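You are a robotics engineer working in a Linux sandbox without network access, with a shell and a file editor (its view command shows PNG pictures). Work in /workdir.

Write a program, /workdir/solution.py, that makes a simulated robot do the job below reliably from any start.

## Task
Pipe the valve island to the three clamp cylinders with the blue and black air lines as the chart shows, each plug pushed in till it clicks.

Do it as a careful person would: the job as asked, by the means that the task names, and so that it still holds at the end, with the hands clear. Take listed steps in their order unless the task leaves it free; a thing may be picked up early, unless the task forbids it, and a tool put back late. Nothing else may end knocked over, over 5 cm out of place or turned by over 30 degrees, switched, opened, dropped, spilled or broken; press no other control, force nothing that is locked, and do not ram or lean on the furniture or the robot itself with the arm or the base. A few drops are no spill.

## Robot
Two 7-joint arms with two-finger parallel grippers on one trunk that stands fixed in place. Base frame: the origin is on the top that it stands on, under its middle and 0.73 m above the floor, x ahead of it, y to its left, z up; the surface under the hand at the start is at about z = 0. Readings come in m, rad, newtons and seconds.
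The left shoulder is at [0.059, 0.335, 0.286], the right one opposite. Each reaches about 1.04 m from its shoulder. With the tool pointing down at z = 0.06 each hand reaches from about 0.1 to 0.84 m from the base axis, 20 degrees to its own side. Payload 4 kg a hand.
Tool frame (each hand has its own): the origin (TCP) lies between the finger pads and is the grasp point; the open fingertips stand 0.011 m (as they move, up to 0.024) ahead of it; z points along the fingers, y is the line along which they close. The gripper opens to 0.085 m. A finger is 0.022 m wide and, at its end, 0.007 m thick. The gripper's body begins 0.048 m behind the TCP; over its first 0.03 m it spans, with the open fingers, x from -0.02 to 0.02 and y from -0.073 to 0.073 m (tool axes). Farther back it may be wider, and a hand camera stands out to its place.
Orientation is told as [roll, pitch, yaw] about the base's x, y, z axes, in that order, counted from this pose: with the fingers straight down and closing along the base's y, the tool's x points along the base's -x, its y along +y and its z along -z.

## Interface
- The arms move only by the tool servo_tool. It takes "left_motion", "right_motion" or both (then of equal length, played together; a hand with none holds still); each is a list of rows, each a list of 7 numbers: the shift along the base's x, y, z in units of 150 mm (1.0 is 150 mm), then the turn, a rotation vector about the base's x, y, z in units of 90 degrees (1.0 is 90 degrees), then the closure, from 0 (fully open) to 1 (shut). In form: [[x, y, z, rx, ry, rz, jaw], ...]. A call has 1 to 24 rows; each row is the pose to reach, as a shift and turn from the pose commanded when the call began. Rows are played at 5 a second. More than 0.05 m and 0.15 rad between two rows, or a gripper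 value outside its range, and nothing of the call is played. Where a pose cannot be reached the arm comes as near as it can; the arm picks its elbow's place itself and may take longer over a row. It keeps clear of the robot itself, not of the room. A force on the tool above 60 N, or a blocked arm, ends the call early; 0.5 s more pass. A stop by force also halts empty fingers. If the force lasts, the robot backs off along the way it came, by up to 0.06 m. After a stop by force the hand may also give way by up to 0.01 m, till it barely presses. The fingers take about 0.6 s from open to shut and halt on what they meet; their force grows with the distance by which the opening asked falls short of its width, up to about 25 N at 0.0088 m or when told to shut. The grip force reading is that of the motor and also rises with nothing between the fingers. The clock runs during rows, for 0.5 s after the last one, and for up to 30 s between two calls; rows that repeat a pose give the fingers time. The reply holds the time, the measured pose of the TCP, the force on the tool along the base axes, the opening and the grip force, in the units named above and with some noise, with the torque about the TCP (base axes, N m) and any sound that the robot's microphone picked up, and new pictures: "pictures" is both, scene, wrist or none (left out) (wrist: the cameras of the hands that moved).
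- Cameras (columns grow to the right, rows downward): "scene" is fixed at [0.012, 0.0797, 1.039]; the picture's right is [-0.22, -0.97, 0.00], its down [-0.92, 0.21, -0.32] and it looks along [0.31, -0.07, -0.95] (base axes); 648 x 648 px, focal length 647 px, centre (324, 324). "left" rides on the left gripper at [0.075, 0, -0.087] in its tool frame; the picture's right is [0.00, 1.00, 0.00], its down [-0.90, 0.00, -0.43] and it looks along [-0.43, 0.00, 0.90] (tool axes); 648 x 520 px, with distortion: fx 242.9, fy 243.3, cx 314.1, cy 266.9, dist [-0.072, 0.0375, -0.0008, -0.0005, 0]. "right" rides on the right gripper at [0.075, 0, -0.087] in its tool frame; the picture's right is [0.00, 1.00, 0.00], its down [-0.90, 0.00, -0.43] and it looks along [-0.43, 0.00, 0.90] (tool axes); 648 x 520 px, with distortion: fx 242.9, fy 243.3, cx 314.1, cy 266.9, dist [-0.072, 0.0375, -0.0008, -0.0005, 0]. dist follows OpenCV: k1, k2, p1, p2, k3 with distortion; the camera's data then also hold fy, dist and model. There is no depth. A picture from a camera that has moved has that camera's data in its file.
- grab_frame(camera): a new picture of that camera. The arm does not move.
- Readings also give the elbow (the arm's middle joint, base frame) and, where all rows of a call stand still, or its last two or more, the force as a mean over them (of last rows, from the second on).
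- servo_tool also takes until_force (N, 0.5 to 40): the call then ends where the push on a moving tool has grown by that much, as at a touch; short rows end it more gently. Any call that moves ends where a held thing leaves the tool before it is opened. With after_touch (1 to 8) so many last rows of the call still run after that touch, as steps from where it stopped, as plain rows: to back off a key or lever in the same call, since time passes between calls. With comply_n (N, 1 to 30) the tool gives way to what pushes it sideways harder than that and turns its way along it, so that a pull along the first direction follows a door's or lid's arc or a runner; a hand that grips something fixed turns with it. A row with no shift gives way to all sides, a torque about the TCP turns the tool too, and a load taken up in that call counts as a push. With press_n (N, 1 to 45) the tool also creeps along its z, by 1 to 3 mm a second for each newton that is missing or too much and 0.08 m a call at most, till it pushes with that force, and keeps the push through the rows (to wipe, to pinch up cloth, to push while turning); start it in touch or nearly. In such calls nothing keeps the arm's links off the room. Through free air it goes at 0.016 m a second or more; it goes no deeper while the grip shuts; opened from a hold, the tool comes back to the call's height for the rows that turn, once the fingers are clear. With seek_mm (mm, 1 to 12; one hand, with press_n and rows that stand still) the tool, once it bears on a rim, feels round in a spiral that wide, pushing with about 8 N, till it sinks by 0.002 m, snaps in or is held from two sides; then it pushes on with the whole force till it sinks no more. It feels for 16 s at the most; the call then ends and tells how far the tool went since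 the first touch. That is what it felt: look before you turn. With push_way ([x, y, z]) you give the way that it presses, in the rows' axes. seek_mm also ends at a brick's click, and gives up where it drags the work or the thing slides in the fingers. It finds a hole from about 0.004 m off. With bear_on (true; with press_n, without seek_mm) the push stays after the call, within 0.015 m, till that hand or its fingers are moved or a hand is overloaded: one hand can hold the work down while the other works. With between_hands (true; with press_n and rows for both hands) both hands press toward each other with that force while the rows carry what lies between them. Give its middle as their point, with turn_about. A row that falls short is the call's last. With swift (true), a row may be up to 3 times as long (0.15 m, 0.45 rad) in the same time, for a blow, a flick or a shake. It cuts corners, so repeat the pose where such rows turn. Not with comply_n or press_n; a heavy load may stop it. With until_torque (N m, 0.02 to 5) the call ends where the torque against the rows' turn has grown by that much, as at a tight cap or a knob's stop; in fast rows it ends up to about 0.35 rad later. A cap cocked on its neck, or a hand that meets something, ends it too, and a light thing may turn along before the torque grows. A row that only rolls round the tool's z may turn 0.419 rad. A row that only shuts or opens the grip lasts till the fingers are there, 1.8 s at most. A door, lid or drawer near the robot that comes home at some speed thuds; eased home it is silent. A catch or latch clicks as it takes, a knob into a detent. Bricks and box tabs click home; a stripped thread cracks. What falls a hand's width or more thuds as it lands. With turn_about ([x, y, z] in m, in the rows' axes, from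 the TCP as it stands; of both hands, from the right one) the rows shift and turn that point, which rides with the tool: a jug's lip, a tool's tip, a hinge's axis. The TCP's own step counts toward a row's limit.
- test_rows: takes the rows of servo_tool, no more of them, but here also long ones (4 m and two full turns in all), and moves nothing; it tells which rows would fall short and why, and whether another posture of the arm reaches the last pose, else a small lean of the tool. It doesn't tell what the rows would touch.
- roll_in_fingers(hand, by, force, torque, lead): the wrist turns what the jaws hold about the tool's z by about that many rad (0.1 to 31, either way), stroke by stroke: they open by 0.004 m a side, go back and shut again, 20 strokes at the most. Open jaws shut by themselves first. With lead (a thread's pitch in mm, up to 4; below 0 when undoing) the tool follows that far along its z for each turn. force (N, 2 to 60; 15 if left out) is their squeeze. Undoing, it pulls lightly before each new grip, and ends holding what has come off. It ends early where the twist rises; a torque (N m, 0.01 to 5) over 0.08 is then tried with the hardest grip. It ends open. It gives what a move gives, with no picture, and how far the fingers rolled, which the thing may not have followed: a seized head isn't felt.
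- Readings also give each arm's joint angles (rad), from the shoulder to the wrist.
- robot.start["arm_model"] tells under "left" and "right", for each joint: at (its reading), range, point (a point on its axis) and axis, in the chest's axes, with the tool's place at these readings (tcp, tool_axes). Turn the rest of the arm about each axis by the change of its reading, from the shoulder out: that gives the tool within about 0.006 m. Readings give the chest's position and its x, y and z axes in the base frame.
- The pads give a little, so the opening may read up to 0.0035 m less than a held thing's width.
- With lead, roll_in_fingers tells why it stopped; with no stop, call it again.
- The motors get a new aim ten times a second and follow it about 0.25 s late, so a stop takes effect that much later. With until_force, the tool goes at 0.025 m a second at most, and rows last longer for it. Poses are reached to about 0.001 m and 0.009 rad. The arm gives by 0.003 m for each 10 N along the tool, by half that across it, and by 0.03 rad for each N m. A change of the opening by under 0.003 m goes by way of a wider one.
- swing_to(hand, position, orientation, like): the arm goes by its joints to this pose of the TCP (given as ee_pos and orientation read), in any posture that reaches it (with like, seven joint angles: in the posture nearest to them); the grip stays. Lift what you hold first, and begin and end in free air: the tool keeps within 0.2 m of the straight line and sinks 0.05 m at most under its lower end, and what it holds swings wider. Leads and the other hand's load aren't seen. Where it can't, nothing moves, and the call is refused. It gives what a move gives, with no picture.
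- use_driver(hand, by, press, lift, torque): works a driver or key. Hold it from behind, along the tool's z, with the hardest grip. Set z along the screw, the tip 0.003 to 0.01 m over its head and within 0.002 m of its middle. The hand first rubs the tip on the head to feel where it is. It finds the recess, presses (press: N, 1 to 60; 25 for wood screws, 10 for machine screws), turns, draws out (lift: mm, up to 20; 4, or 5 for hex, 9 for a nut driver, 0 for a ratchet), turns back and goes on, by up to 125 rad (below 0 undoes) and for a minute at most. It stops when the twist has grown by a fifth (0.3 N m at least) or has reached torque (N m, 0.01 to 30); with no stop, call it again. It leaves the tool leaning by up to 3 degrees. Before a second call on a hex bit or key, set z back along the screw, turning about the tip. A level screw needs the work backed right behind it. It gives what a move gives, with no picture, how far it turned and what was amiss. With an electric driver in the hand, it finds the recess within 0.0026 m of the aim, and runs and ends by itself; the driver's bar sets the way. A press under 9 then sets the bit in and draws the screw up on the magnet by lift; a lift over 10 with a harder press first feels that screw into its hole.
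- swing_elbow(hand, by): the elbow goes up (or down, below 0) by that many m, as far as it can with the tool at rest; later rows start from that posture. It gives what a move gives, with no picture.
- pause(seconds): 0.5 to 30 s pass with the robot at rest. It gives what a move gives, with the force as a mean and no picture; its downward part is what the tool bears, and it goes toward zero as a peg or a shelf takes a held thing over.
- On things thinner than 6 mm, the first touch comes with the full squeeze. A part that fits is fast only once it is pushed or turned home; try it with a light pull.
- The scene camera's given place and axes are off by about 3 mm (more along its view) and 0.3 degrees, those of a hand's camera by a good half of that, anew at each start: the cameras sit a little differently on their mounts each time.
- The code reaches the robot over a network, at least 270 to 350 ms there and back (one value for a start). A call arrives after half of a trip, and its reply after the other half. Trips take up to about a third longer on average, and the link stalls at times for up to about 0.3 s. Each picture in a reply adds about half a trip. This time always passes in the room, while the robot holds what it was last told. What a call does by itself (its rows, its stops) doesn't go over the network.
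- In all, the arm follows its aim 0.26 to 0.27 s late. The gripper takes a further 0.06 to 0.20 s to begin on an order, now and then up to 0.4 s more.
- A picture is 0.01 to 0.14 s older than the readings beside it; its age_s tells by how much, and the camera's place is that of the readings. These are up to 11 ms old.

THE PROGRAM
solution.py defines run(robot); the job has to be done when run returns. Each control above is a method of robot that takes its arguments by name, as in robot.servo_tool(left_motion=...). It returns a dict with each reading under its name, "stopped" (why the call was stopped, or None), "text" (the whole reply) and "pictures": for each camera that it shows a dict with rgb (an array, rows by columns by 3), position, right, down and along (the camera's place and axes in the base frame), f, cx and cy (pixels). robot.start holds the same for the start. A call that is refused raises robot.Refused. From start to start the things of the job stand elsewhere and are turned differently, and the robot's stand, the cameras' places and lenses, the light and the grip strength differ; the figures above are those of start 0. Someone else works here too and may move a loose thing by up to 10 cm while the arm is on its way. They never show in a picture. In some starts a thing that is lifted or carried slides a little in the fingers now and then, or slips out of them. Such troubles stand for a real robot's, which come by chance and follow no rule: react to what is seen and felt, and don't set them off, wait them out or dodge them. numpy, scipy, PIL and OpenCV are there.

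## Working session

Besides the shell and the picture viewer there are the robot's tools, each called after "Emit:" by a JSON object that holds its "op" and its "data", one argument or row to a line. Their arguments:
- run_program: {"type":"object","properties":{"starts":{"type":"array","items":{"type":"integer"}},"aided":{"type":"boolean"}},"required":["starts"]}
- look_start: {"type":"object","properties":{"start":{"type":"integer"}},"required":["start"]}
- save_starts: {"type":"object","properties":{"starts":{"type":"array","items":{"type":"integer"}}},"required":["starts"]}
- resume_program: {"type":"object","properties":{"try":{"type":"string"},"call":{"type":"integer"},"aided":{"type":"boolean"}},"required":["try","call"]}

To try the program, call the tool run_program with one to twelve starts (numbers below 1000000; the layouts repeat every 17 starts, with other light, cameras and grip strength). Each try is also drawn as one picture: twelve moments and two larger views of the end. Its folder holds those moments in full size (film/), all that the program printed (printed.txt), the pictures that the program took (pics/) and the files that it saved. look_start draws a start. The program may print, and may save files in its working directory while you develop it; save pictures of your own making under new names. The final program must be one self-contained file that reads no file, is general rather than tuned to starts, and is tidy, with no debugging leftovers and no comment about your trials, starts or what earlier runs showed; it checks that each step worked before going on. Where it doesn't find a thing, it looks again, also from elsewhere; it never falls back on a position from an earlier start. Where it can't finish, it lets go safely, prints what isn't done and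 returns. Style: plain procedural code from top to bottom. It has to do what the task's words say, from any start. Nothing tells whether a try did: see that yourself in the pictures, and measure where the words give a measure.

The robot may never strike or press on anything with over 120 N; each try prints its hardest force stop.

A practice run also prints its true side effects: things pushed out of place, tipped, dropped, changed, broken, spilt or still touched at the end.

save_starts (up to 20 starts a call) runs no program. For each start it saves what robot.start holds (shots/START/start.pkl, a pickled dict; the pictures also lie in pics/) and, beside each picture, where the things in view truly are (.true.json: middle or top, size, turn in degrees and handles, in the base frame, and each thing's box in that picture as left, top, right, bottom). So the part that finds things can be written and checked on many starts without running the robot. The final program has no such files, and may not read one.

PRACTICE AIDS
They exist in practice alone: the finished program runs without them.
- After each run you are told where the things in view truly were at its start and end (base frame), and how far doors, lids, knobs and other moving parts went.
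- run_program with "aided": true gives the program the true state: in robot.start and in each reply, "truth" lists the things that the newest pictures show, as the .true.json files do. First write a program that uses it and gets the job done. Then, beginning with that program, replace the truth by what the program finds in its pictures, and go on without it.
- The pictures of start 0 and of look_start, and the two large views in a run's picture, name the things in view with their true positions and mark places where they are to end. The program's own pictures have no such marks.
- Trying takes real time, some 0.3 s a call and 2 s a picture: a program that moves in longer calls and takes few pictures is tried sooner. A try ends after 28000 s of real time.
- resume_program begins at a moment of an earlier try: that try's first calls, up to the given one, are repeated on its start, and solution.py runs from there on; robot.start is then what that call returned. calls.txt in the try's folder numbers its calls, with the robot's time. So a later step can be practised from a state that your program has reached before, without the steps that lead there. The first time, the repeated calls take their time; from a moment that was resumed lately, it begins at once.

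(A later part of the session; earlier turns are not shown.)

```bash
cd /workdir; cat dev/p5_pick.py
```

```text
def is_free(cell, hand):
    return all(hand_for(socket) != hand for socket in cell["held"])


def stand_by(cell, hand, y):
    """Takes a hand to wait in front of the unit, low if it holds a line."""
    place = np.array([cell["unit"][0] - 0.13, min(y, cell["wall"] - 0.14), 0.36 if is_free(cell, hand) else 0.15])
    if np.linalg.norm(tcp_of(cell, hand) - place) > 0.02:
        carry(cell, hand, place, tool_axes(0.9 * SIDE[hand]))


def make_way(cell, hand, place, axes):
    """Moves the other hand aside if it stands near where this one is to go."""
    inmost = SIDE[hand] * min(SIDE[hand] * place[1], SIDE[hand] * (place[1] - WRIST * axes[1, 2]))
    if SIDE[hand] * (inmost - tcp_of(cell, OTHER[hand])[1]) < 0.22:
        stand_by(cell, OTHER[hand], inmost - 0.26 * SIDE[hand])


def lookout(cell, hand, shift=0.0):
    """The pose from which a hand's camera sees its half of the table."""
    x, y = cell["unit"] + (-0.17, UNIT_MIDDLE + 0.21 * SIDE[hand]) + shift
    return np.array([x, y, 0.32]), tool_axes(0.25 * SIDE[hand])


def look_out(cell, shift=0.0):
    """Takes the free hands to their lookouts, the one that stands aside last, and gives their views."""
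    hands = [hand for hand in HANDS if is_free(cell, hand)]
    for hand in sorted(hands, key=lambda h: SIDE[h] * (tcp_of(cell, h)[1] - cell["unit"][1] - UNIT_MIDDLE)):
        place, axes = lookout(cell, hand, shift)
        make_way(cell, hand, place, axes)
        if not is_at(cell, hand, place, axes) and not swing(cell, hand, place, axes):
            slide(cell, hand, tcp_of(cell, hand) + 0.06 * UP)
            swing(cell, hand, place, axes)
    return look(cell, hands, OPEN)


# ---------------------------------------------------------------- picking and placing

def plug_grip(plug, tilt=0.0, lean=0.0):
    """The TCP and the tool's axes that put a lying plug between the pads, the fingertips just off the table."""
    axes = tool_axes(plug["yaw"], tilt, lean)
    ahead, _, up = (tool_axes(plug["yaw"], 0, lean) @ DOWN).T
    height = 0.001 + 0.011 * abs(axes[2, 0]) + 0.0155 * abs(axes[2, 1])
    tips = np.r_[plug["place"], BODY_FLAT] + (0.005 * np.sin(tilt) - GRIP_BACK) * ahead + (height - BODY_FLAT) / up[2] * up
    return tips - finger_reach(0.016) * axes[:, 2], axes


def grip_options(cell, hand, plug, margin=0.003):
    """Yields (awkwardness, tilt, lean) for the grips on a lying plug that this hand has room for, the easiest first.

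    Leaning grips hold less well, and one that tilts towards the stem can't be brought to a socket."""
    across = plug["place"][1] - cell["unit"][1]
    if (across > -0.02 if hand == "left" else across < 0.28) and clearance(cell, np.r_[plug["place"], 0][None]) > 0.022 + margin:
        slants = itertools.product(np.radians(range(-40, 41, 5)), np.radians(range(-20, 21, 5)))
        for cost, tilt, lean in sorted((abs(t) + 2.5 * abs(l) + 0.7 * (t < -0.1), t, l) for t, l in slants):
            place, axes = plug_grip(plug, tilt, lean)
            if all(has_room(cell, hand, place + rise * UP, axes, PLUG_OPENING, margin) for rise in (0, HOVER)):
                yield cost, tilt, lean


def awkwardness(cell, hand, plug, margin=0.003):
    return next(grip_options(cell, hand, plug, margin), [np.inf])[0]


def clutter(table, plug, across=(12, 15, 18), along=range(-17, 11, 3)):
    """How much lies on these places (in mm) beside a plug; by default where the fingers go down."""
    beside = around(np.r_[plug["place"], plug["yaw"]][None], patch(along, across))
    return float((read_map(table, "dark", beside) - 0.15).clip(0).mean())


def among(place, places):
    return any(np.linalg.norm(place - other) < 0.02 for other in places)


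def setbacks(cell, place, radius=0.03):
    """How often something was tried in vain at this place."""
    return sum(np.linalg.norm(place - earlier) < radius for earlier in cell["setbacks"])


def doubt(plug):
    return 5 * max(0, PLAIN_FIT + 0.04 - plug["fit"])


def let_go(cell, hand):
    """Opens the fingers and draws them up off the plug."""
    cell["wary"].discard(hand)
    slide(cell, hand, gap=PLUG_OPENING + 0.002)
    tcp, turn = tool_pose(cell["now"], hand)
    slide(cell, hand, tcp + 0.08 * (UP - turn[2, 1] * turn[:, 1]))


def holds_plug(cell, hand):
    return 0.0125 < cell["now"][hand + "_finger_gap"] < 0.0185


def hover_over(cell, hand, plug):
    """Takes the hand over a plug, slanted for its easiest grip; True if it got there."""
    for _, tilt, lean in itertools.islice(grip_options(cell, hand, plug), 12):
        place, axes = plug_grip(plug, tilt, lean)
        if postures(cell, hand, place, axes):
            note("hover", hand, plug["place"], round(np.degrees(plug["yaw"])), "tilt", round(np.degrees(tilt)), "lean", round(np.degrees(lean)))
            make_way(cell, hand, place, axes)
            return swing(cell, hand, place + HOVER * UP, axes)
    return False


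def unlikeness(plug, other):
    return np.linalg.norm(plug["place"] - other["place"]) / 0.02 + abs(wrap(plug["yaw"] - other["yaw"]))


def look_closely(cell, hand, plug):
    """The map around a plug as seen from just above it, and the plug on it; None if it isn't there."""
    (x, y), views = plug["place"], look(cell, [hand], PLUG_OPENING)
    table = map_table(cell, views, (x - 0.09, x + 0.09), (y - 0.09, y + 0.09))
    near = [p for p in find_plugs(table) if p["colour"] == plug["colour"] and unlikeness(p, plug) + 4 * doubt(p) < 3.5]
    note("close look", [(np.round((p["place"] - plug["place"]) * 1000, 1).tolist(), round(np.degrees(wrap(p["yaw"] - plug["yaw"]))), round(p["fit"], 2), round(clutter(table, p), 3)) for p in near])
    if not near:
        return table, None
    plug, camera = min(near, key=lambda p: unlikeness(p, plug) + 4 * doubt(p)), views[0]["position"]
    slant = (plug["place"] - camera[:2]) @ heading(plug["yaw"]) / camera[2]  # seen aslant, the ferrule hides part of the body
    return table, dict(plug, place=plug["place"] - 0.003 * slant * abs(slant) * heading(plug["yaw"]))


def landings(table, plug):
    """(clutter, shift) for the places along a plug's axis where the fingers may go down, the best first."""
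    options = []
    for shift in 0.006 * np.arange(-6, 7):
        spot = dict(plug, place=plug["place"] + shift * heading(plug["yaw"]))
        options.append((clutter(table, spot, along=range(-19, 10, 2)) + 0.4 * abs(shift) + 0.015 * bool(shift), shift))
    return sorted(options)


def go_down(cell, hand, table, plug, place, axes):
    """Brings the open fingers down astride a plug; True if they got there.

    If a tube lies across it, they land beside that and push it away along the plug."""
    spots = [place + np.r_[shift * heading(plug["yaw"]), 0] for _, shift in landings(table, plug)]
    spot = next((spot for spot in spots if all(has_room(cell, hand, spot + rise * UP, axes, PLUG_OPENING) for rise in (0, HOVER))), place)
    note("landing", [round(1000 * landings(table, plug)[0][0])])
    if slide(cell, hand, spot + 0.014 * UP, axes) and not slide(cell, hand, spot, step=0.004, until_force=9):
        slide(cell, hand, tcp_of(cell, hand) + 0.001 * UP)
    if np.linalg.norm((tcp_of(cell, hand) - place)[:2]) > 0.0018:
        slide(cell, hand, place, step=0.004, until_force=9)
    return np.linalg.norm(tcp_of(cell, hand) - place) < 0.0045


def lift_plug(cell, hand, table, plug):
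    """Lifts a gripped plug a little backwards, out from under a tube on its stem; True if it came up freely."""
    tcp, turn = tool_pose(cell["now"], hand)
    lifted = tcp + 0.07 * UP - np.r_[0.02 * heading(plug["yaw"]), 0]
    if not line_is_clear(cell, hand, lifted, turn):
        lifted = tcp + 0.07 * UP
    beside, ahead = clutter(table, plug, range(11, 21, 3), range(-25, 26, 3)), clutter(table, plug, range(0, 16, 3), range(31, 44, 3))
    note("crowd", beside, ahead)
    if cell["plugged"] and max(beside, ahead) > 0.015:
        cell["wary"].add(hand)
    if not slide(cell, hand, lifted, step=0.02, **{"until_force": 4} if hand in cell["wary"] else {}):
        slide(cell, hand, tcp + 0.005 * UP, until_force=9)
        return False
    return holds_plug(cell, hand)


def pick_plug(cell, hand, plug):
    """Takes a plug from the table with its stem pointing away from the camera.

    Gives the grip: its tilt, the plug's place in the tool frame, and where and how it was taken. None if that failed."""
    cell["setbacks"].append(plug["place"])
    for _ in range(2):
        if not hover_over(cell, hand, plug):
            return None
        expected, (table, plug) = plug, look_closely(cell, hand, plug)
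        if not plug or unlikeness(plug, expected) < 1:
            break
    option = plug and next(grip_options(cell, hand, plug), None)
    if not option:
        return None
    place, axes = plug_grip(plug, *option[1:])
    if np.abs(axes - tool_pose(cell["now"], hand)[1]).max() > 0.15:
        swing(cell, hand, place + HOVER * UP, axes)
    if go_down(cell, hand, table, plug, place, axes) and slide(cell, hand, gap=0) and holds_plug(cell, hand):
        tcp, turn = tool_pose(cell["now"], hand)
        hold = (np.r_[plug["place"], BODY_FLAT] - tcp) @ turn * (1, 0, 1)
        note("grip", round(np.degrees(option[1])), round(np.degrees(option[2])), "hold", hold * 1000, "off", (tcp - place) * 1000, cell["now"][hand + "_finger_gap"])
        if lift_plug(cell, hand, table, plug):
            return {"tilt": option[1], "hold": hold, "plug": plug, "taken": (tcp, turn)}
    note("pick failed", (tcp_of(cell, hand) - place) * 1000, cell["now"][hand + "_finger_gap"])
    let_go(cell, hand)
    return None


def lay_down(cell, hand, place, axes):
    """Lays the held plug down with the tool in this pose or, if it doesn't get there, where it is."""
    make_way(cell, hand, place, axes)
    if holds_plug(cell, hand) and not carry(cell, hand, place + HOVER * UP, axes):
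        tcp, axes = tool_pose(cell["now"], hand)
        place = np.r_[min(tcp[0], cell["unit"][0] - 0.09), tcp[1], 0.04]
    if holds_plug(cell, hand) and line_is_clear(cell, hand, place + 0.002 * UP, axes):
        slide(cell, hand, place + 0.002 * UP, step=0.01, until_force=9)
    let_go(cell, hand)


def beyond_line(cell, anchor, place):
    """How far this place on the table lies outside the reach of a line that hangs from anchor."""
    return np.linalg.norm(np.r_[place, BODY_FLAT] - root_of(cell, anchor)) - LINE_LENGTH - FERRULE_END


def bare_spot(cell, socket, anchor):
    """Looks for a bare spot within the line's reach where a held plug can be laid and gripped afresh and upright."""
    hand, grip, (x, y) = hand_for(socket), cell["held"][socket], cell["unit"]
    yaw, spots = 1.3 * SIDE[hand], [(np.inf, cell["expected"][socket])]
    above = np.array([x - 0.17, min(socket_place(cell, socket)[1] + 0.06 * SIDE[hand], cell["wall"] - 0.14), 0.17])
    make_way(cell, hand, above, tool_axes(yaw))
    carry(cell, hand, above, tool_axes(yaw))
    table = map_table(cell, look(cell, [hand]), (0.07, x), (y - 0.5, cell["wall"]))
    for ahead, aside in itertools.product(np.arange(0.12, x - 0.08, 0.015), np.arange(0, 0.4, 0.015)):
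        spot = dict(cell["expected"][socket], place=np.array([ahead, y + UNIT_MIDDLE + SIDE[hand] * aside]), yaw=yaw)
        cost = (0.3 * ahead - 0.3 * aside + 0.1 * setbacks(cell, spot["place"]) - read_map(table, "seen", spot["place"][None, None])[0, 0]
                + 10 * clutter(table, spot, range(0, 28, 3), range(-25, 45, 3)))
        if cost < spots[-1][0] and (anchor is None or beyond_line(cell, anchor, spot["place"]) < -0.06) and all(
                has_room(cell, hand, *plug_grip(spot, tilt), PLUG_OPENING, 0.015) for tilt in (grip["tilt"], 0, -0.05, 0.05)):
            spots.append((cost, spot))
    show(cell, table, [spots[-1][1]], None, None)
    return spots[-1][1]


def tow(cell, table, hand, mate):
    """Draws the held end of a line away so that its far plug slides to where the other hand can grip it.

    Gives that plug as it should lie then. A low pull along the line disturbs the other lines least."""
    goals, span = [], LINE_LENGTH + 0.005
    for pull, askew in itertools.product((0.04, 0.07, 0.1, 0.14, 0.2, 0.28), np.arange(-1.8, 1.81, 0.15)):
        yaw = askew - SIDE[hand] * np.pi / 2
        spot = dict(mate, place=mate["place"] - pull * heading(yaw), yaw=yaw, fit=FAINT_FIT)
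        cost = (4 * pull + awkwardness(cell, OTHER[hand], spot, 0.015) + 0.5 * setbacks(cell, spot["place"], 0.05)
                + 3 * clutter(table, spot, range(9, 28, 3)))
        for rise in np.arange(0.15, 1.3, 0.15) if cost < np.inf else []:
            goal = np.r_[spot["place"] - span * np.cos(rise) * heading(yaw), 0.025 + span * np.sin(rise)]
            goals.append((cost + 2 * np.linalg.norm(goal - tcp_of(cell, hand)), goal, spot))
    for cost, goal, spot in sorted(goals, key=lambda goal: goal[0]):
        axes, way = tool_axes(spot["yaw"] + np.pi), goal - np.r_[mate["place"], 0.025]
        start = goal - way * (1 - (span - 0.04) / np.linalg.norm(way))
        if (goal[0] < cell["unit"][0] - 0.1 and all(has_room(cell, hand, p, axes, 0.016, 0.02) for p in (start, goal))
                and postures(cell, hand, goal, axes)):
            note("tow", mate["place"], "to", spot["place"], round(np.degrees(spot["yaw"])), "cost", cost, "hand", start, goal)
            make_way(cell, hand, start, axes)
            if carry(cell, hand, start, axes):
                slide(cell, hand, goal, step=0.008, until_force=4)
                slide(cell, hand, tcp_of(cell, hand) - 0.05 * way / np.linalg.norm(way))
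                stand_by(cell, hand, tcp_of(cell, hand)[1])
            return spot
    return mate
```

```bash
cd /workdir; cat dev/p6_plug.py
```

```text
def pulls_taut(cell, hand, anchor):
    """Whether the held plug is on the line that hangs from anchor: drawn away from there, that line gets taut.

    None if that can't be told, for want of room or because the line catches on another."""
    root, (start, axes) = root_of(cell, anchor), tool_pose(cell["now"], hand)
    ends = [np.r_[root[:2] + (LINE_LENGTH + 0.055) * heading(SIDE[hand] * yaw), start[2]] for yaw in np.arange(1.0, 2.6, 0.1)]
    for end in sorted(ends, key=lambda end: np.linalg.norm(end - start)):
        if end[0] < cell["unit"][0] - 0.06 and line_is_clear(cell, hand, end, axes) and postures(cell, hand, end, axes):
            stopped = not slide(cell, hand, end, step=0.004, until_force=3)
            reached = tcp_of(cell, hand)
            span = np.linalg.norm(reached - root)
            note("taut", span, stopped)
            slide(cell, hand, reached + 0.05 * (root - reached) * (1, 1, 0) / span)
            both_held = holds_plug(cell, hand) and (anchor in cell["plugged"] or holds_plug(cell, OTHER[hand]))
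            if both_held and span > LINE_LENGTH - 0.02:
                return stopped
            break
    return None


def gather(cell):
    """Brings two hands that hold the ends of a line in front of its sockets, without drawing the line taut."""
    middle = np.mean([socket_place(cell, socket)[1] for socket in cell["held"]])
    for hand in 2 * sorted(HANDS, key=lambda h: SIDE[h] * (middle - tcp_of(cell, h)[1])):
        other = SIDE[hand] * tcp_of(cell, OTHER[hand])[1]
        stand_by(cell, hand, SIDE[hand] * np.clip(SIDE[hand] * middle + 0.16, other + 0.28, other + 0.4))


# ---------------------------------------------------------------- plugging in

def seated_pose(cell, socket, grip):
    """The TCP and axes with which this grip holds its plug home in a socket, rolled as little as room allows; or None."""
    for roll in sorted(np.arange(-0.75, 0.76, 0.15), key=abs):
        axes = tool_axes(0, grip["tilt"], roll)
        home = socket_place(cell, socket) - (BODY_HALF, 0, 0) - axes @ grip["hold"]
        if all(has_room(cell, hand_for(socket), home + shift, axes, PLUG_OPENING, 0.001)
               for shift in ((-0.004, 0, 0), BEFORE, ABOVE)) and postures(cell, hand_for(socket), home + BEFORE, axes):
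            note("seat", socket, "tilt", round(np.degrees(grip["tilt"])), "roll", round(np.degrees(roll)))
            return home, axes
    return None


def line_up(cell, hand, home, axes):
    """Edges towards a socket till the TCP is within a hair of the line to home."""
    for back in (0.021, 0.0185, 0.016):
        slide(cell, hand, home - (back, 0, 0), axes)
        if np.abs(tcp_of(cell, hand) - home)[1:].max() < 0.0008:
            break


def push(cell, hand, home):
    """Pushes the held plug towards its seat till it is stopped."""
    slide(cell, hand, np.r_[home[0] + 0.017, tcp_of(cell, hand)[1:]], step=0.002, until_force=18)
    note("depth", (tcp_of(cell, hand) - home) * 1000, cell["now"][hand + "_ft_force"], cell["now"][hand + "_finger_gap"], cell["clicked"])


def stem_is_in(cell, hand, home):
    """Whether the held plug's stem is in the socket: then it can't be moved sideways."""
    tcp = tcp_of(cell, hand)
    if tcp[0] < home[0] - 0.007:
        return False
    held = not slide(cell, hand, tcp + (0, 0.005 if tcp[1] < home[1] else -0.005, 0), step=0.001, until_force=3)
    note("wiggle", held, (tcp_of(cell, hand) - tcp) * 1000, cell["now"][hand + "_ft_force"])
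    return held


def ease_grip(cell, hand, home, axes):
    """Lets a plug that is part way in lie straight in loosened fingers; takes it farther back if they have met the socket."""
    x = tcp_of(cell, hand)[0]
    slid = x > home[0] + 0.003
    slide(cell, hand, gap=0.019 if slid else min(cell["now"][hand + "_finger_gap"] - 0.0015, 0.0135))
    slide(cell, hand, np.r_[home[0] - 0.001 if slid else x, home[1:]], axes, step=0.002, until_force=15)
    slide(cell, hand, gap=0)


def plug_in(cell, socket, grip):
    """Puts the held plug into a socket; True if it clicked. If not, the hand backs off with it."""
    hand, pose = hand_for(socket), seated_pose(cell, socket, grip)
    if pose is None:
        return False
    home, axes = pose
    make_way(cell, hand, home, axes)
    if not (carry(cell, hand, home + ABOVE, axes) and holds_plug(cell, hand)):
        return False
    slide(cell, hand, home + BEFORE, axes, step=0.02)
    unit, fit = fit_rings(look(cell, [hand]), cell["unit"], [socket], 0.005)
    note("ring", (unit - cell["unit"]) * 1000, fit)
    if fit > 0.4:
        home[1] += unit[1] - cell["unit"][1]
        cell["unit"][1] = unit[1]
    line_up(cell, hand, home, axes)
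    cell["clicked"] = False
    if holds_plug(cell, hand):
        push(cell, hand, home)
    if not cell["clicked"] and holds_plug(cell, hand) and tcp_of(cell, hand)[0] < home[0] - 0.005:
        slide(cell, hand, press_n=14, seek_mm=6, push_way=[1, 0, 0])
        note("seek depth", (tcp_of(cell, hand) - home) * 1000, cell["clicked"])
    for _ in range(3):
        if cell["clicked"] or not (holds_plug(cell, hand) and stem_is_in(cell, hand, home)):
            break
        ease_grip(cell, hand, home, axes)
        push(cell, hand, home)
    if not cell["clicked"]:
        slide(cell, hand, tcp_of(cell, hand) + BEFORE, step=0.01)
        slide(cell, hand, home + ABOVE, axes)
    return cell["clicked"]


def grip_seated(cell, socket):
    """Grips the plug in a socket and gives that grip; None, and the socket counts as free, if the fingers find none."""
    hand, hold = hand_for(socket), np.array([-0.0075, 0, 0.0185])
    home = socket_place(cell, socket) - (BODY_HALF, 0, 0) - DOWN @ hold
    plugged, cell["plugged"] = cell["plugged"], cell["plugged"] - {socket}
    make_way(cell, hand, home, DOWN)
    if not swing(cell, hand, home + 0.07 * UP, DOWN):
        cell["plugged"] = plugged
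        return None
    slide(cell, hand, gap=PLUG_OPENING)
    if slide(cell, hand, home, DOWN, step=0.005, until_force=12) and slide(cell, hand, gap=0) and holds_plug(cell, hand):
        return {"tilt": 0.0, "hold": hold}
    if socket in plugged:
        cell["expected"][socket].update(place=root_of(cell, socket)[:2] - (0.06, 0), yaw=0.0, sure=False)
    let_go(cell, hand)
    return None


def check_sockets(cell):
    """Feels for each fitted plug and pushes it home again, and notes the sockets that are empty."""
    cell["popped"] = False
    for socket in sorted(cell["plugged"], key=SOCKET_Y.get):
        hand = hand_for(socket)
        if grip_seated(cell, socket):
            push(cell, hand, tcp_of(cell, hand))
            cell["plugged"].add(socket)
            let_go(cell, hand)


def unplug(cell, socket):
    """Draws the plug out of a socket again and keeps it in the hand."""
    hand, grip, popped = hand_for(socket), grip_seated(cell, socket), cell["popped"]
    if grip:
        slide(cell, hand, tcp_of(cell, hand) + BEFORE, step=0.004)
        slide(cell, hand, tcp_of(cell, hand) + ABOVE - BEFORE)
        cell["held"][socket], cell["popped"] = grip, popped
```

```bash
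cd /workdir; cat dev/p7_plan.py dev/main.py dev/debug.py
```

```text
# ---------------------------------------------------------------- what to do next

def on_table_map(view, point):
    """Where a raised point shows on this view's map of the table."""
    ray = point - view["position"]
    return (view["position"] + ray * (BODY_FLAT - view["position"][2]) / ray[2])[:2]


def survey(cell):
    """Maps the table with the free hands' cameras, from a little elsewhere after setbacks, and finds the loose plugs.

    Gives each with the ways that its tube may run. Of one found both ways round, the way with a tube is kept."""
    (x, y), views = cell["unit"], look_out(cell, RANDOM.uniform(-0.04, 0.04, 2) * (cell["idle"] > 3))
    table = map_table(cell, views, (0.07, x + 0.1), (y - 0.5, cell["wall"]))
    fixed = [on_table_map(view, root_of(cell, socket) + (0.012, 0, 0)) for view in views for socket in [*cell["plugged"], *cell["held"]]]
    plugs = [plug for plug in find_plugs(table) if not among(plug["place"], fixed)]
    traced = [(plug, follow(table, plug, plugs)) for plug in plugs]
    return views, table, [(plug, ways) for plug, ways in traced
                          if all(ways[0][0] > others[0][0] - 15 for other, others in traced if np.array_equal(other["place"], plug["place"]))]


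def follow(table, plug, plugs):
    """Traces the tube from a plug to the others of its colour."""
    others = [other for other in plugs if other["colour"] == plug["colour"] and not among(other["place"], [plug["place"]])]
    return trace(table, plug["colour"], tail_of(plug), plug["yaw"] + np.pi, others)


def loose_end(colour, path):
    """The plug that would lie at the end of this path."""
    along = path[-1] - path[-4]
    return {"colour": colour, "place": path[-1], "yaw": np.arctan2(along[1], along[0]), "fit": FAINT_FIT}


def is_plain(plug, ways):
    """Whether this is surely a plug: by its looks, or because its tube leads to a plain one."""
    score, _, other = ways[0]
    return plug["fit"] > PLAIN_FIT or (score > -18 and other is not None and other["fit"] > PLAIN_FIT)


def rivals(cell, socket, plug, traced):
    """The places of the other plugs of its colour that lie plainly on the side of this socket's hand."""
    places = {tuple(other["place"]) for other, ways in traced if other["colour"] == plug["colour"] and is_plain(other, ways)}
    return [place for place in np.array(list(places)) if not among(place, [plug["place"]])
            and SIDE[hand_for(socket)] * (place[1] - cell["unit"][1] - UNIT_MIDDLE) > 0]


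def overhang(cell, row, places):
    """About how many of these places on the table the loop of this row's line would lie across."""
    high, low = (socket_place(cell, socket)[1] for socket in row[::2])
    loop = heading(np.linspace(np.pi / 2, 3 * np.pi / 2, 80)) * (0.15, (high - low) / 2) + (cell["unit"][0] - 0.05, (high + low) / 2)
    return sum(np.exp(-(np.linalg.norm(loop - place, axis=1).min() / 0.035) ** 2) for place in places)


def begin_line(cell):
    """Picks up one end of a loose line: lines near the unit first, for a row whose loop will leave the other plugs free."""
    _, table, traced = survey(cell)
    rows = [row for row in cell["chart"] if row[0] not in cell["plugged"]]
    ends, options = [plug["place"] for plug, ways in traced if is_plain(plug, ways)], []
    for plug, ((score, path, found), *rest) in traced:
        mate = found or loose_end(plug["colour"], path)
        rival = max([s for s, _, other in rest if other and not among(other["place"], [mate["place"]])], default=-99)
        sure = bool(found) and score > -22 and score > rival + 8
        own_ends = [plug["place"], mate["place"]]
        others = [place for place in ends if not among(place, own_ends)]
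        threat = min(1.5, sum(overhang(cell, row, own_ends) for row in rows))
        for hand in HANDS:
            own, later = awkwardness(cell, hand, plug), awkwardness(cell, OTHER[hand], mate)
            crosswise = SIDE[hand] * (plug["place"][1] - mate["place"][1]) < 0
            cost = (-4 * (path[:, 0].mean() + path[[0, -1], 0].max()) + 0.2 * own + 0.1 * min(later, 1.5) + crosswise + 3 * doubt(plug)
                    + 0.5 * setbacks(cell, plug["place"]) + 2 * clutter(table, plug) + 0.03 * max(0, -score - 20) + 0.2 * (not sure))
            options += [(cost + 1.5 * overhang(cell, row, others) - 0.4 * (threat - min(threat, overhang(cell, row, own_ends))), row[::2] if hand == "left" else row[::-2], plug, mate, sure,
                         path, (round(own, 2), round(later, 2), round(score), round(rival), round(overhang(cell, row, others), 2)))  # DEBUG
                        for row in rows if row[1] == plug["colour"] and cost < np.inf]
    options.sort(key=lambda option: option[0])
    note("first end", [(round(float(o[0]), 2), o[1], np.round(o[2]["place"], 3).tolist(), round(o[2]["fit"], 2), o[6]) for o in options[:3]])
    show(cell, table, [plug for plug, _ in traced], options and options[0][2], options and options[0][5])
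    if not options:
        return
    _, (socket, far_socket), plug, mate, sure, *_ = options[0]
    grip = pick_plug(cell, hand_for(socket), plug)
    if grip:
        cell["held"][socket] = grip
        sure = sure and among(grip["plug"]["place"], [plug["place"]])
        for end, lying in ((socket, grip["plug"]), (far_socket, mate)):
            cell["expected"][end] = dict(lying, sure=sure, rivals=rivals(cell, end, lying, traced))


def find_mate(cell, anchor, socket):
    """The table's map, the plugs on it, and the likeliest loose end of the line that hangs from anchor."""
    expected, (views, table, traced) = cell["expected"][socket], survey(cell)
    guesses = [dict(expected, fit=FAINT_FIT)]
    if anchor in cell["plugged"]:
        root = on_table_map(views[HANDS.index(hand_for(anchor))], root_of(cell, anchor))
        guesses.append(loose_end(expected["colour"], trace(table, expected["colour"], root, np.pi, [])[0][1]))
    options = []
    for plug, ways in [found for found in traced if found[0]["colour"] == expected["colour"]] + [(guess, []) for guess in guesses]:
        paired = max([score + 35 for score, _, other in ways[:1] if other and other["fit"] > PLAIN_FIT], default=0)
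        cost = (among(plug["place"], expected["rivals"]) + 4 * min(np.linalg.norm(plug["place"] - expected["place"]), 0.25)
                + 0.1 * abs(wrap(plug["yaw"] - expected["yaw"])) + 0.03 * max(0, paired) + doubt(plug) + 0.3 * setbacks(cell, plug["place"])
                + 2 * sum(among(plug["place"], [place]) for place in cell["strangers"])
                + 3 * (beyond_line(cell, anchor, plug["place"]) > 0.04))
        options.append((cost, plug, ways[0][1] if ways else [], round(ways[0][0]) if ways else None))
    options.sort(key=lambda option: option[0])
    note("second end", anchor, socket, expected["sure"], "near", expected["place"], [(round(float(o[0]), 2), np.round(o[1]["place"], 3).tolist(), round(o[1]["fit"], 2), o[3]) for o in options[:3]])
    show(cell, table, [plug for plug, _ in traced], options[0][1], options[0][2])
    return table, traced, options[0][1]


def is_mate(cell, socket, plug, others):
    """Whether sight alone tells that this plug is the one expected for a socket: by its place, or as all others lie as they did."""
    expected = cell["expected"][socket]
    loose = sum(s not in cell["plugged"] and s not in cell["held"] for row in cell["chart"] for s in row[::2] if row[1] == plug["colour"])
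    calm = 2 * len(others) == loose - 1 and all(among(place, expected["rivals"]) for place in others)
    return loose == 1 or (expected["sure"] and not among(plug["place"], expected["rivals"])
                          and (calm or among(plug["place"], [expected["place"]])))


def fetch_mate(cell, anchor, socket):
    """Picks up the loose end of the line that hangs from anchor, or tows it clear if it can't be gripped where it lies."""
    hand, (table, traced, plug) = hand_for(socket), find_mate(cell, anchor, socket)
    buried = landings(table, plug)[0][0] / 0.03 if cell["plugged"] and anchor in cell["held"] and cell["idle"] < 6 else 0
    if awkwardness(cell, hand, plug) == np.inf or setbacks(cell, plug["place"]) + buried > 1.4:
        note("stuck", anchor, buried)
        cell["setbacks"].append(plug["place"])
        if anchor in cell["plugged"]:
            unplug(cell, anchor)
        if anchor in cell["held"]:
            spot = tow(cell, table, OTHER[hand], plug)
            cell["expected"][socket].update(place=spot["place"], yaw=spot["yaw"])
        return
    grip = pick_plug(cell, hand, plug)
    if grip is None:
        return
    others = rivals(cell, socket, plug, traced)
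    sure = is_mate(cell, socket, grip["plug"], others) or pulls_taut(cell, hand, anchor)
    if sure is False:
        cell["strangers"].append(grip["plug"]["place"])
        lay_down(cell, hand, *grip["taken"])
    else:
        cell["held"][socket], cell["expected"][socket] = grip, dict(grip["plug"], sure=bool(sure), rivals=others)
        cell["expected"][anchor]["sure"] = bool(sure)


def put_aside(cell, socket, anchor):
    """Lays a held plug on a bare spot."""
    spot = bare_spot(cell, socket, anchor)
    note("lay down", spot["place"])
    lay_down(cell, hand_for(socket), *plug_grip(spot, cell["held"].pop(socket)["tilt"]))
    cell["expected"][socket] = dict(spot, place=tcp_of(cell, hand_for(socket))[:2])


def note_slips(cell):
    """Expects a plug that has left the fingers on the table below them."""
    for socket in [socket for socket in cell["held"] if not holds_plug(cell, hand_for(socket))]:
        note("slipped", socket)
        del cell["held"][socket]
        cell["expected"][socket]["place"] = np.minimum(tcp_of(cell, hand_for(socket))[:2], (cell["unit"][0] - 0.05, 1))
        let_go(cell, hand_for(socket))


def seat(cell, socket, anchor):
    """Plugs a held end in. One that doesn't go in is laid aside, to be gripped afresh."""
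    hand = hand_for(socket)
    if anchor in cell["held"]:
        gather(cell)
    if not holds_plug(cell, hand):
        return
    if plug_in(cell, socket, cell["held"][socket]):
        del cell["held"][socket]
        cell["plugged"].add(socket)
        cell["setbacks"], cell["strangers"] = [], []
        let_go(cell, hand)
    elif holds_plug(cell, hand):
        put_aside(cell, socket, anchor)
    else:
        note_slips(cell)
        unplug(cell, socket)  # in case it has stayed there


def take_step(cell):
    """Does what comes next: both ends of a line are taken in hand, then one after the other is plugged in."""
    if cell["popped"] and not cell["held"]:
        check_sockets(cell)
    partner = {a: b for valve, _, cylinder in cell["chart"] for a, b in ((valve, cylinder), (cylinder, valve))}
    anchors = [s for s in cell["held"] or sorted(cell["plugged"]) if partner[s] not in cell["plugged"] and partner[s] not in cell["held"]]
    if anchors:
        fetch_mate(cell, anchors[0], partner[anchors[0]])
    elif cell["held"]:
        socket = min(cell["held"])
        seat(cell, socket, partner[socket])
    else:
        begin_line(cell)
    note_slips(cell)


def get_bearings(cell):
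    """Finds the wall and the unit, checks the cameras' mounts and reads the chart; True if all that worked."""
    seen = [[make_view(cell["now"], hand, CAMERA_MOUNT) for hand in HANDS]]
    for _ in range(4):
        cell["wall"], cell["unit"] = find_wall(seen[-1][0]), find_unit(seen[-1])
        if cell["unit"] is not None:
            break
        for hand in HANDS:
            slide(cell, hand, tcp_of(cell, hand) + (-0.04, 0.025 * SIDE[hand], 0.02))
        seen.append(look(cell, HANDS))
    else:
        return False
    for shift in ((0, 0, 0), (-0.02, 0.02, 0.02), (-0.01, -0.03, -0.02), (-0.05, 0, 0)):
        x, y = cell["unit"]
        swing(cell, "left", *lookout(cell, "left"))
        swing(cell, "right", np.array([x - 0.04, y + 0.02, 0.36]) + shift, tool_axes(-0.1, 0.6))
        seen += [look(cell, HANDS), look_out(cell, shift[:2])]
        for hand, views in zip(HANDS, zip(*seen)):
            cell["mount"][hand] = fit_mount(views)
        unit = find_unit([make_view(cell["now"], hand, cell["mount"][hand]) for hand in HANDS])
        if unit is not None:
            cell["unit"] = unit
            cell["chart"] = read_chart(cell, seen[-2][1])
            note("bearings", cell["unit"], cell["wall"], cell["chart"], [np.round((cell["mount"][h] - CAMERA_MOUNT) * 1000, 1).tolist() for h in HANDS])
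            if cell["chart"]:
                return True
    return False


def run(robot):
    cell = {"robot": robot, "now": robot.start, "arms": robot.start.get("arm_model"), "jaw": dict.fromkeys(HANDS, 0.0),
            "mount": dict.fromkeys(HANDS, CAMERA_MOUNT), "plugged": set(), "held": {}, "expected": {}, "wary": set(),
            "popped": False, "clicked": False, "setbacks": [], "strangers": [], "idle": 0}
    if "_CELL" in globals():
        cell.update(_CELL)
    elif not get_bearings(cell):
        return
    for n in range(90):
        if (len(cell["plugged"]) == 12 and not cell["popped"]) or cell["idle"] > 14:
            break
        count = len(cell["plugged"])
        checkpoint(n, cell)
        take_step(cell)
        cell["idle"] = 0 if len(cell["plugged"]) > count else cell["idle"] + 1
        note("=== step", n, "plugged", len(cell["plugged"]), "held", list(cell["held"]))
    checkpoint(n, cell)
    for socket in list(cell["held"]):
        put_aside(cell, socket, None)
    _, table, traced = survey(cell)
    show(cell, table, [plug for plug, _ in traced], None, None)
    print("plugged", len(cell["plugged"]), "steps", n, "left", [round(plug["fit"], 2) for plug, _ in traced if plug["fit"] > 0.6])
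    verdict(cell)


# ---- debug wrapper (development only)
import pickle as _pk, time as _tm
_run = run
_LOG = open("log.txt", "w")
_REPLIES = []
def note(*a):
    print(*[np.round(x, 4).tolist() if isinstance(x, (np.ndarray, float, np.floating)) else x for x in a], file=_LOG, flush=True)
_STEP = [0]
def checkpoint(n, cell):
    _STEP[0] = n
    _pk.dump({k: v for k, v in cell.items() if k not in ("robot", "now", "table")} | {"call": cell["robot"].n, "pic": cell["robot"].pic}, open("cell%02d.pkl" % n, "wb"))
def show(cell, table, plugs, plug, path):
    im = np.dstack([255 - 255 * table["black"], 255 - 255 * table["dark"], 255 - 255 * table["dark"]]).clip(0, 255).astype(np.uint8)
    f = lambda q: tuple((((q - table["origin"]) / 0.001 + .5))[::-1].astype(int).tolist())
    for p in plugs: cv2.arrowedLine(im, f(p["place"]), f(p["place"] + 0.035 * heading(p["yaw"])), (0, 0, 255) if p["fit"] > PLAIN_FIT else (0, 190, 255), 1)
    if plug:
        for q in path[::2]: cv2.circle(im, f(q), 2, (0, 200, 0), -1)
        cv2.circle(im, f(plug["place"]), 25, (0, 200, 0), 1)
    im = np.ascontiguousarray(im[::-1, ::-1])
    cv2.putText(im, "%d %s" % (_STEP[0], list(cell["held"])), (5, 25), 0, 0.8, (0, 0, 0), 2)
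    cv2.imwrite("map%02d.png" % _STEP[0], im)
    note("survey call", cell["robot"].n)
def verdict(cell):
    things = cell["now"].get("truth") or []
    out = []
    for t in things:
        if "line" in t["name"]: out.append([t["name"][:5]])
        elif "plug" in t["name"] and out:
            s = min(SOCKET_Y, key=lambda s: np.linalg.norm(socket_place(cell, s) - t["centre"]))
            out[-1].append(s if np.linalg.norm(socket_place(cell, s) - t["centre"]) < 0.012 else "-")
    good = [sorted(o[1:]) in [sorted([v, p]) for v, c, p in cell["chart"] if c in o[0]] for o in out if len(o) == 3]
    if things: print("lines right", sum(good), "of", len(good), "" if all(good) else out)
class _Robot:
    def __init__(s, r): s.r = r; s.start = r.start; s.Refused = r.Refused; s.n = 0; s.pic = 0
    def __getattr__(s, name):
        def f(**kw):
            t = _tm.time()
            try: rep = getattr(s.r, name)(**kw)
            except s.Refused as e:
                note("   REFUSED", name, str(e)[:300]); raise
            s.n += 1
            if name == "test_rows": return rep
            hs = [h for h in HANDS if kw.get("hand") == h or h + "_motion" in kw]
            extra = {k: v for k, v in rep.items() if k not in s.start and "allow" not in k and k != "truth" and "mean force" not in k and not k.startswith("stopped")}
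            opts = {k: v for k, v in kw.items() if k not in ("left_motion", "right_motion", "hand", "like", "position", "orientation", "pictures")}
            if rep.get("pictures"):
                s.pic += 1
                small = dict(rep); small["pictures"] = {c: {k: v for k, v in p.items() if k != "rgb"} for c, p in rep["pictures"].items()}
                small["pic"] = s.pic; small["call"] = s.n
                _REPLIES.append(small); _pk.dump(_REPLIES, open("replies.pkl", "wb"))
            note("  #%d" % s.n, "%.0fs" % rep["clock"], "(%.1f)" % (_tm.time() - t), name[:5], ("pic%d" % s.pic) if rep.get("pictures") else "", opts or "",
                 *["%s p%s o%s F%s g%.4f e%.2f" % (h[0], rep[h + "_ee_pos"], np.round(np.degrees(rep[h + "_orientation"])).astype(int).tolist(), rep[h + "_ft_force"], rep[h + "_finger_gap"], rep[h + "_elbow"][1]) for h in hs],
                 ("STOP " + rep["stopped"].replace("the force on the tool changed by as much as was asked", "FORCE").replace("stopped in ", "")[:60]) if rep["stopped"] else "", extra or "")
            return rep
        return f
def run(robot):
    _run(_Robot(robot))
```

Emit:
{"op": "run_program", "data": {
  "starts": [0,2,14,16],
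  "aided": true
}}

```text
start 0: the program ran to its end; ended at 598 s after 253 calls; force stops 0; side effects: none; picture: runs/024_start0/film.png
truly, at the start (base frame, m): blue air line middle [0.194, -0.091, 0.003]; blue air plug middle [0.232, 0.176, 0.007], turned -8.0 degrees; blue air plug middle [0.155, -0.358, 0.007], turned 172.0 degrees; black air line middle [0.389, 0.07, 0.003]; black air plug middle [0.321, 0.33, 0.007], turned 12.0 degrees; black air plug middle [0.438, -0.193, 0.007], turned -180.0 degrees; black air line middle [0.278, -0.044, 0.003]; black air plug middle [0.293, 0.226, 0.007], turned 2.0 degrees; black air plug middle [0.267, -0.313, 0.007], turned 177.0 degrees; blue air line middle [0.384, 0.067, 0.003]; blue air plug middle [0.392, 0.33, 0.007], turned 16.0 degrees; blue air plug middle [0.326, -0.194, 0.007], turned 164.0 degrees; black air line middle [0.303, 0.013, 0.003]; black air plug middle [0.229, 0.272, 0.007], turned 11.0 degrees; black air plug middle [0.369, -0.248, 0.007], turned -164.0 degrees; blue air line middle [0.403, -0.074, 0.004]
truly, at the end (base frame, m): blue air line middle [0.347, -0.093, 0.02]; blue air plug middle [0.47, 0.057, 0.042], turned -90.0 degrees; blue air plug middle [0.47, -0.243, 0.042], turned -90.0 degrees; black air line middle [0.352, 0.051, 0.013]; black air plug middle [0.47, 0.205, 0.042], turned -90.0 degrees; black air plug middle [0.47, -0.104, 0.042], turned -90.0 degrees; black air line middle [0.365, -0.088, 0.022]; black air plug middle [0.47, 0.094, 0.042], turned -90.0 degrees; black air plug middle [0.47, -0.279, 0.042], turned -90.0 degrees; blue air line middle [0.354, 0.016, 0.018]; blue air plug middle [0.47, 0.168, 0.042], turned -90.0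 degrees; blue air plug middle [0.47, -0.154, 0.042], turned -90.0 degrees; black air line middle [0.35, -0.051, 0.016]; black air plug middle [0.47, 0.02, 0.042], turned -90.0 degrees; black air plug middle [0.47, -0.191, 0.042], turned -90.0 degrees; blue air line middle [0.347, -0.004, 0.018]
plugged 12 steps 29 left []
lines right 5 of 5

start 2: the program ran to its end; ended at 578 s after 231 calls; force stops 0; side effects: none; picture: runs/024_start2/film.png
truly, at the start (base frame, m): blue air line middle [0.192, -0.099, 0.003]; blue air plug middle [0.206, 0.17, 0.007], turned -3.0 degrees; blue air plug middle [0.177, -0.369, 0.007], turned 177.0 degrees; black air line middle [0.275, 0.034, 0.003]; black air plug middle [0.284, 0.304, 0.007], turned -2.0 degrees; black air plug middle [0.268, -0.236, 0.007], turned 178.0 degrees; black air line middle [0.308, -0.158, 0.003]; black air plug middle [0.318, 0.111, 0.007], turned -2.0 degrees; black air plug middle [0.298, -0.428, 0.007], turned 178.0 degrees; blue air line middle [0.443, 0.021, 0.003]; blue air plug middle [0.44, 0.291, 0.007], turned 1.0 degrees; blue air plug middle [0.445, -0.249, 0.007], turned -179.0 degrees; black air line middle [0.386, -0.147, 0.003]; black air plug middle [0.385, 0.122, 0.007], turned -8.0 degrees; black air plug middle [0.407, -0.416, 0.007], turned -175.0 degrees; blue air line middle [0.354, -0.023, 0.003]
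truly, at the end (base frame, m): blue air line middle [0.347, -0.145, 0.02]; blue air plug middle [0.47, 0.007, 0.042], turned -90.0 degrees; blue air plug middle [0.47, -0.293, 0.042], turned -89.0 degrees; black air line middle [0.366, -0.142, 0.024]; black air plug middle [0.47, 0.044, 0.042], turned -90.0 degrees; black air plug middle [0.47, -0.329, 0.042], turned -90.0 degrees; black air line middle [0.354, -0.012, 0.017]; black air plug middle [0.47, 0.155, 0.042], turned -90.0 degrees; black air plug middle [0.47, -0.153, 0.042], turned -90.0 degrees; blue air line middle [0.347, -0.02, 0.014]; blue air plug middle [0.47, 0.081, 0.042], turned -91.0 degrees; blue air plug middle [0.47, -0.117, 0.042], turned -90.0 degrees; black air line middle [0.345, -0.164, 0.015]; black air plug middle [0.47, -0.03, 0.042], turned -90.0 degrees; black air plug middle [0.47, -0.242, 0.042], turned -90.0 degrees; blue air line middle [0.355, -0.038, 0.015]
plugged 12 steps 25 left [0.61, 0.61]
lines right 5 of 5

start 14: the program ran to its end; ended at 572 s after 239 calls; force stops 0; side effects: none; picture: runs/024_start14/film.png
truly, at the start (base frame, m): blue air line middle [0.246, -0.245, 0.004]; blue air plug middle [0.243, 0.024, 0.007], turned 2.0 degrees; blue air plug middle [0.244, -0.514, 0.007], turned 179.0 degrees; black air line middle [0.234, -0.119, 0.003]; black air plug middle [0.278, 0.148, 0.007], turned -9.0 degrees; black air plug middle [0.197, -0.385, 0.007], turned 173.0 degrees; black air line middle [0.352, -0.234, 0.003]; black air plug middle [0.288, 0.027, 0.007], turned 14.0 degrees; black air plug middle [0.417, -0.496, 0.007], turned -166.0 degrees; blue air line middle [0.373, -0.083, 0.003]; blue air plug middle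 [0.379, 0.186, 0.007], turned -4.0 degrees; blue air plug middle [0.344, -0.351, 0.007], turned 170.0 degrees; black air line middle [0.464, -0.169, 0.003]; black air plug middle [0.464, 0.101, 0.007], turned 0.0 degrees; black air plug middle [0.464, -0.439, 0.007], turned -180.0 degrees; blue air line middle [0.424, -0.047, 0.003]
truly, at the end (base frame, m): blue air line middle [0.353, -0.108, 0.019]; blue air plug middle [0.47, 0.068, 0.042], turned -90.0 degrees; blue air plug middle [0.47, -0.254, 0.042], turned -90.0 degrees; black air line middle [0.36, -0.067, 0.027]; black air plug middle [0.47, 0.105, 0.042], turned 94.0 degrees; black air plug middle [0.47, -0.203, 0.042], turned 90.0 degrees; black air line middle [0.365, -0.183, 0.02]; black air plug middle [0.47, -0.006, 0.042], turned -90.0 degrees; black air plug middle [0.47, -0.379, 0.042], turned -90.0 degrees; blue air line middle [0.351, -0.184, 0.015]; blue air plug middle [0.47, -0.043, 0.042], turned -91.0 degrees; blue air plug middle [0.47, -0.342, 0.042], turned -90.0 degrees; black air line middle [0.342, -0.181, 0.019]; black air plug middle [0.47, -0.08, 0.042], turned -90.0 degrees; black air plug middle [0.47, -0.291, 0.042], turned -90.0 degrees; blue air line middle [0.359, -0.091, 0.023]
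plugged 12 steps 25 left []
lines right 5 of 5

start 16: the program ran to its end; ended at 699 s after 294 calls; force stops 0; side effects: none; picture: runs/024_start16/film.png
truly, at the start (base frame, m): blue air line middle [0.181, -0.036, 0.003]; blue air plug middle [0.198, 0.232, 0.007], turned -8.0 degrees; blue air plug middle [0.18, -0.305, 0.007], turned 178.0 degrees; black air line middle [0.21, 0.075, 0.003]; black air plug middle [0.162, 0.339, 0.007], turned 5.0 degrees; black air plug middle [0.264, -0.188, 0.007], turned -168.0 degrees; black air line middle [0.269, -0.083, 0.003]; black air plug middle [0.307, 0.184, 0.007], turned -8.0 degrees; black air plug middle [0.233, -0.351, 0.007], turned 173.0 degrees; blue air line middle [0.385, -0.044, 0.005]; blue air plug middle [0.464, 0.213, 0.007], turned -21.0 degrees; blue air plug middle [0.339, -0.308, 0.007], turned 171.0 degrees; black air line middle [0.432, 0.036, 0.003]; black air plug middle [0.41, 0.305, 0.007], turned -1.0 degrees; black air plug middle [0.451, -0.234, 0.007], turned -175.0 degrees; blue air line middle [0.381, 0.035, 0.003]
truly, at the end (base frame, m): blue air line middle [0.182, -0.036, 0.005]; blue air plug middle [0.202, 0.23, 0.007], turned 3.0 degrees; blue air plug middle [0.181, -0.305, 0.007], turned -179.0 degrees; black air line middle [0.28, -0.134, 0.003]; black air plug middle [0.192, 0.119, 0.007], turned 20.0 degrees; black air plug middle [0.362, -0.39, 0.007], turned -158.0 degrees; black air line middle [0.355, 0.029, 0.017]; black air plug middle [0.47, 0.205, 0.042], turned -88.0 degrees; black air plug middle [0.47, -0.103, 0.042], turned -90.0 degrees; blue air line middle [0.356, -0.01, 0.022]; blue air plug middle [0.47, 0.168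, 0.042], turned -90.0 degrees; blue air plug middle [0.47, -0.155, 0.042], turned -90.0 degrees; black air line middle [0.362, -0.035, 0.018]; black air plug middle [0.47, 0.02, 0.042], turned -90.0 degrees; black air plug middle [0.47, -0.191, 0.042], turned -91.0 degrees; blue air line middle [0.36, 0.037, 0.019]
plugged 8 steps 36 left [0.95, 0.93, 0.91, 0.89]
lines right 3 of 5 [['blue ', '-', '-'], ['black', '-', '-'], ['black', '1', 'A IN'], ['blue ', '2', 'B OUT'], ['black', '6', 'B IN'], ['blue ']]
```

```bash
cd /workdir; python3 dev/story.py 024_start16 | cut -c1-260; echo; python3 dev/story.py 024_start0 | cut -c1-200
```

```text
024_start16
0#1 B(A OUT) h0.40,-0.23,-95 g-4/19/16.0 | 1#12 M(A OUT 3) h0.35,0.30,96 g-5/18/16.2 | 2#19 S(3) ok | 3#28 S(A OUT) ok | 4#37 B(6) h0.41,0.30,90 g-5/18/16.1 | 5#46 M(6 B IN) h0.45,-0.23,-85t0/20 g-5/24/14.7 | 6#54 S(6) ok | 7#63 S(B IN) MISS-15,-0.9,-2.0 STOP#
8#85 S(B IN) ok | 9#92 B(B OUT) h0.34,-0.30,-93 g-5/18/16.0 | 10#101 M(B OUT 2) stuck tow
11#106 M(B OUT 2) h0.39,0.11,64 g-5/17/16.3 PICKFAIL z4 gap16
12#116 M(B OUT 2) stuck tow
13#122 M(B OUT 2) h0.38,0.05,88 g-6/19/16.0 | 14#130 S(2) ok | 15#141 S(B OUT) ok | 16#149 B(C IN) h0.29,-0.08,13 L43 PICKFAIL z2 gap24
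17#159 B(1) h0.31,0.18,86 g-6/18/15.9 | 18#167 M(1 A IN) h0.23,-0.35,-99t35/0 g-2/25/16.3 | 19#174 S(1) ok | 20#183 S(A IN tilt 35 roll 0) MISS-13,0.0,-1.2 STOP#190 seek-3,1,-1F wiggle True ok
21#197 B(C IN) h0.33,-0.06,5 L29 PICKFAIL z2 gap25
22#207 B(4) h0.16,0.33,103t40/0 refused refused refused refused refused refused | 23#211 B(4) h0.16,0.34,101t40/0 refused refused refused refused refused refused | 24#215 B(C IN) h0.31,-0.07,147 h0.32,-0.06,-165 L28 PICKFAIL z-1 gap2
25#228 B(C IN) h0.33,-0.05,1 L23 g-5/18/16.1 | 26#238 M(C IN 4) stuck tow snag
27#242 M(C IN 4) h0.32,-0.16,-147 snag refused refused refused refused refused refused | 28#247 M(C IN 4) stuck | 29#251 M(C IN 4) stuck | 30#253 M(C IN 4) stuck | 31#255 M(C IN 4) stuck | 32#257 M(C IN 4) stuck | 33#259 M(C IN 4) stuck | 34#261 M(C IN 4) stuc

024_start0
0#1 B(A OUT) h0.43,-0.33,-78t-5/0 g-4/18/16.0 | 1#12 M(A OUT 3) h0.37,0.18,123 L22 g-3/18/15.5 | 2#20 S(3) ok | 3#29 S(A OUT) ok | 4#37 B(1) h0.32,0.33,102 g-6/20/16.3 | 5#46 M(1 A IN) h0.44,-0.18,-84
17#148 B(4) h0.29,0.22,90 g-6/17/15.9 | 18#156 M(4 C IN) h0.27,-0.31,-88t10/-5 g-5/24/15.6 | 19#163 S(4) ok | 20#173 S(C IN tilt 10 roll 0) ok | 21#180 B(5) h0.23,0.17,82t5/0 g-6/21/15.9 | 22#189 M(5 
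25#202 M(5 C OUT) h0.17,-0.30,-107t35/0 g-2/26/16.2 PICKFAIL z70 gap0
26#213 M(5 C OUT) h0.23,-0.30,-81t35/0 g-2/27/15.9 | 27#221 S(5 tilt 5 roll 0) ok | 28#230 S(C OUT tilt 35 roll -26) ok | 
```

```bash
cd /workdir; python3 dev/topv.py 0.5 4 024_start16:0 024_start16:9 024_start16:10 024_start16:11 024_start16:13 024_start16:16 024_start16:17 024_start16:21 024_start16:25 024_start16:26 024_start16:27 024_start16:99; grep -n "REFUSED" runs/024_start16/log.txt | cut -c1-330 | sort -t: -k2 | uniq -f2 | head
```

```text
356:   REFUSED swing_to it found no way there; nothing moved
```

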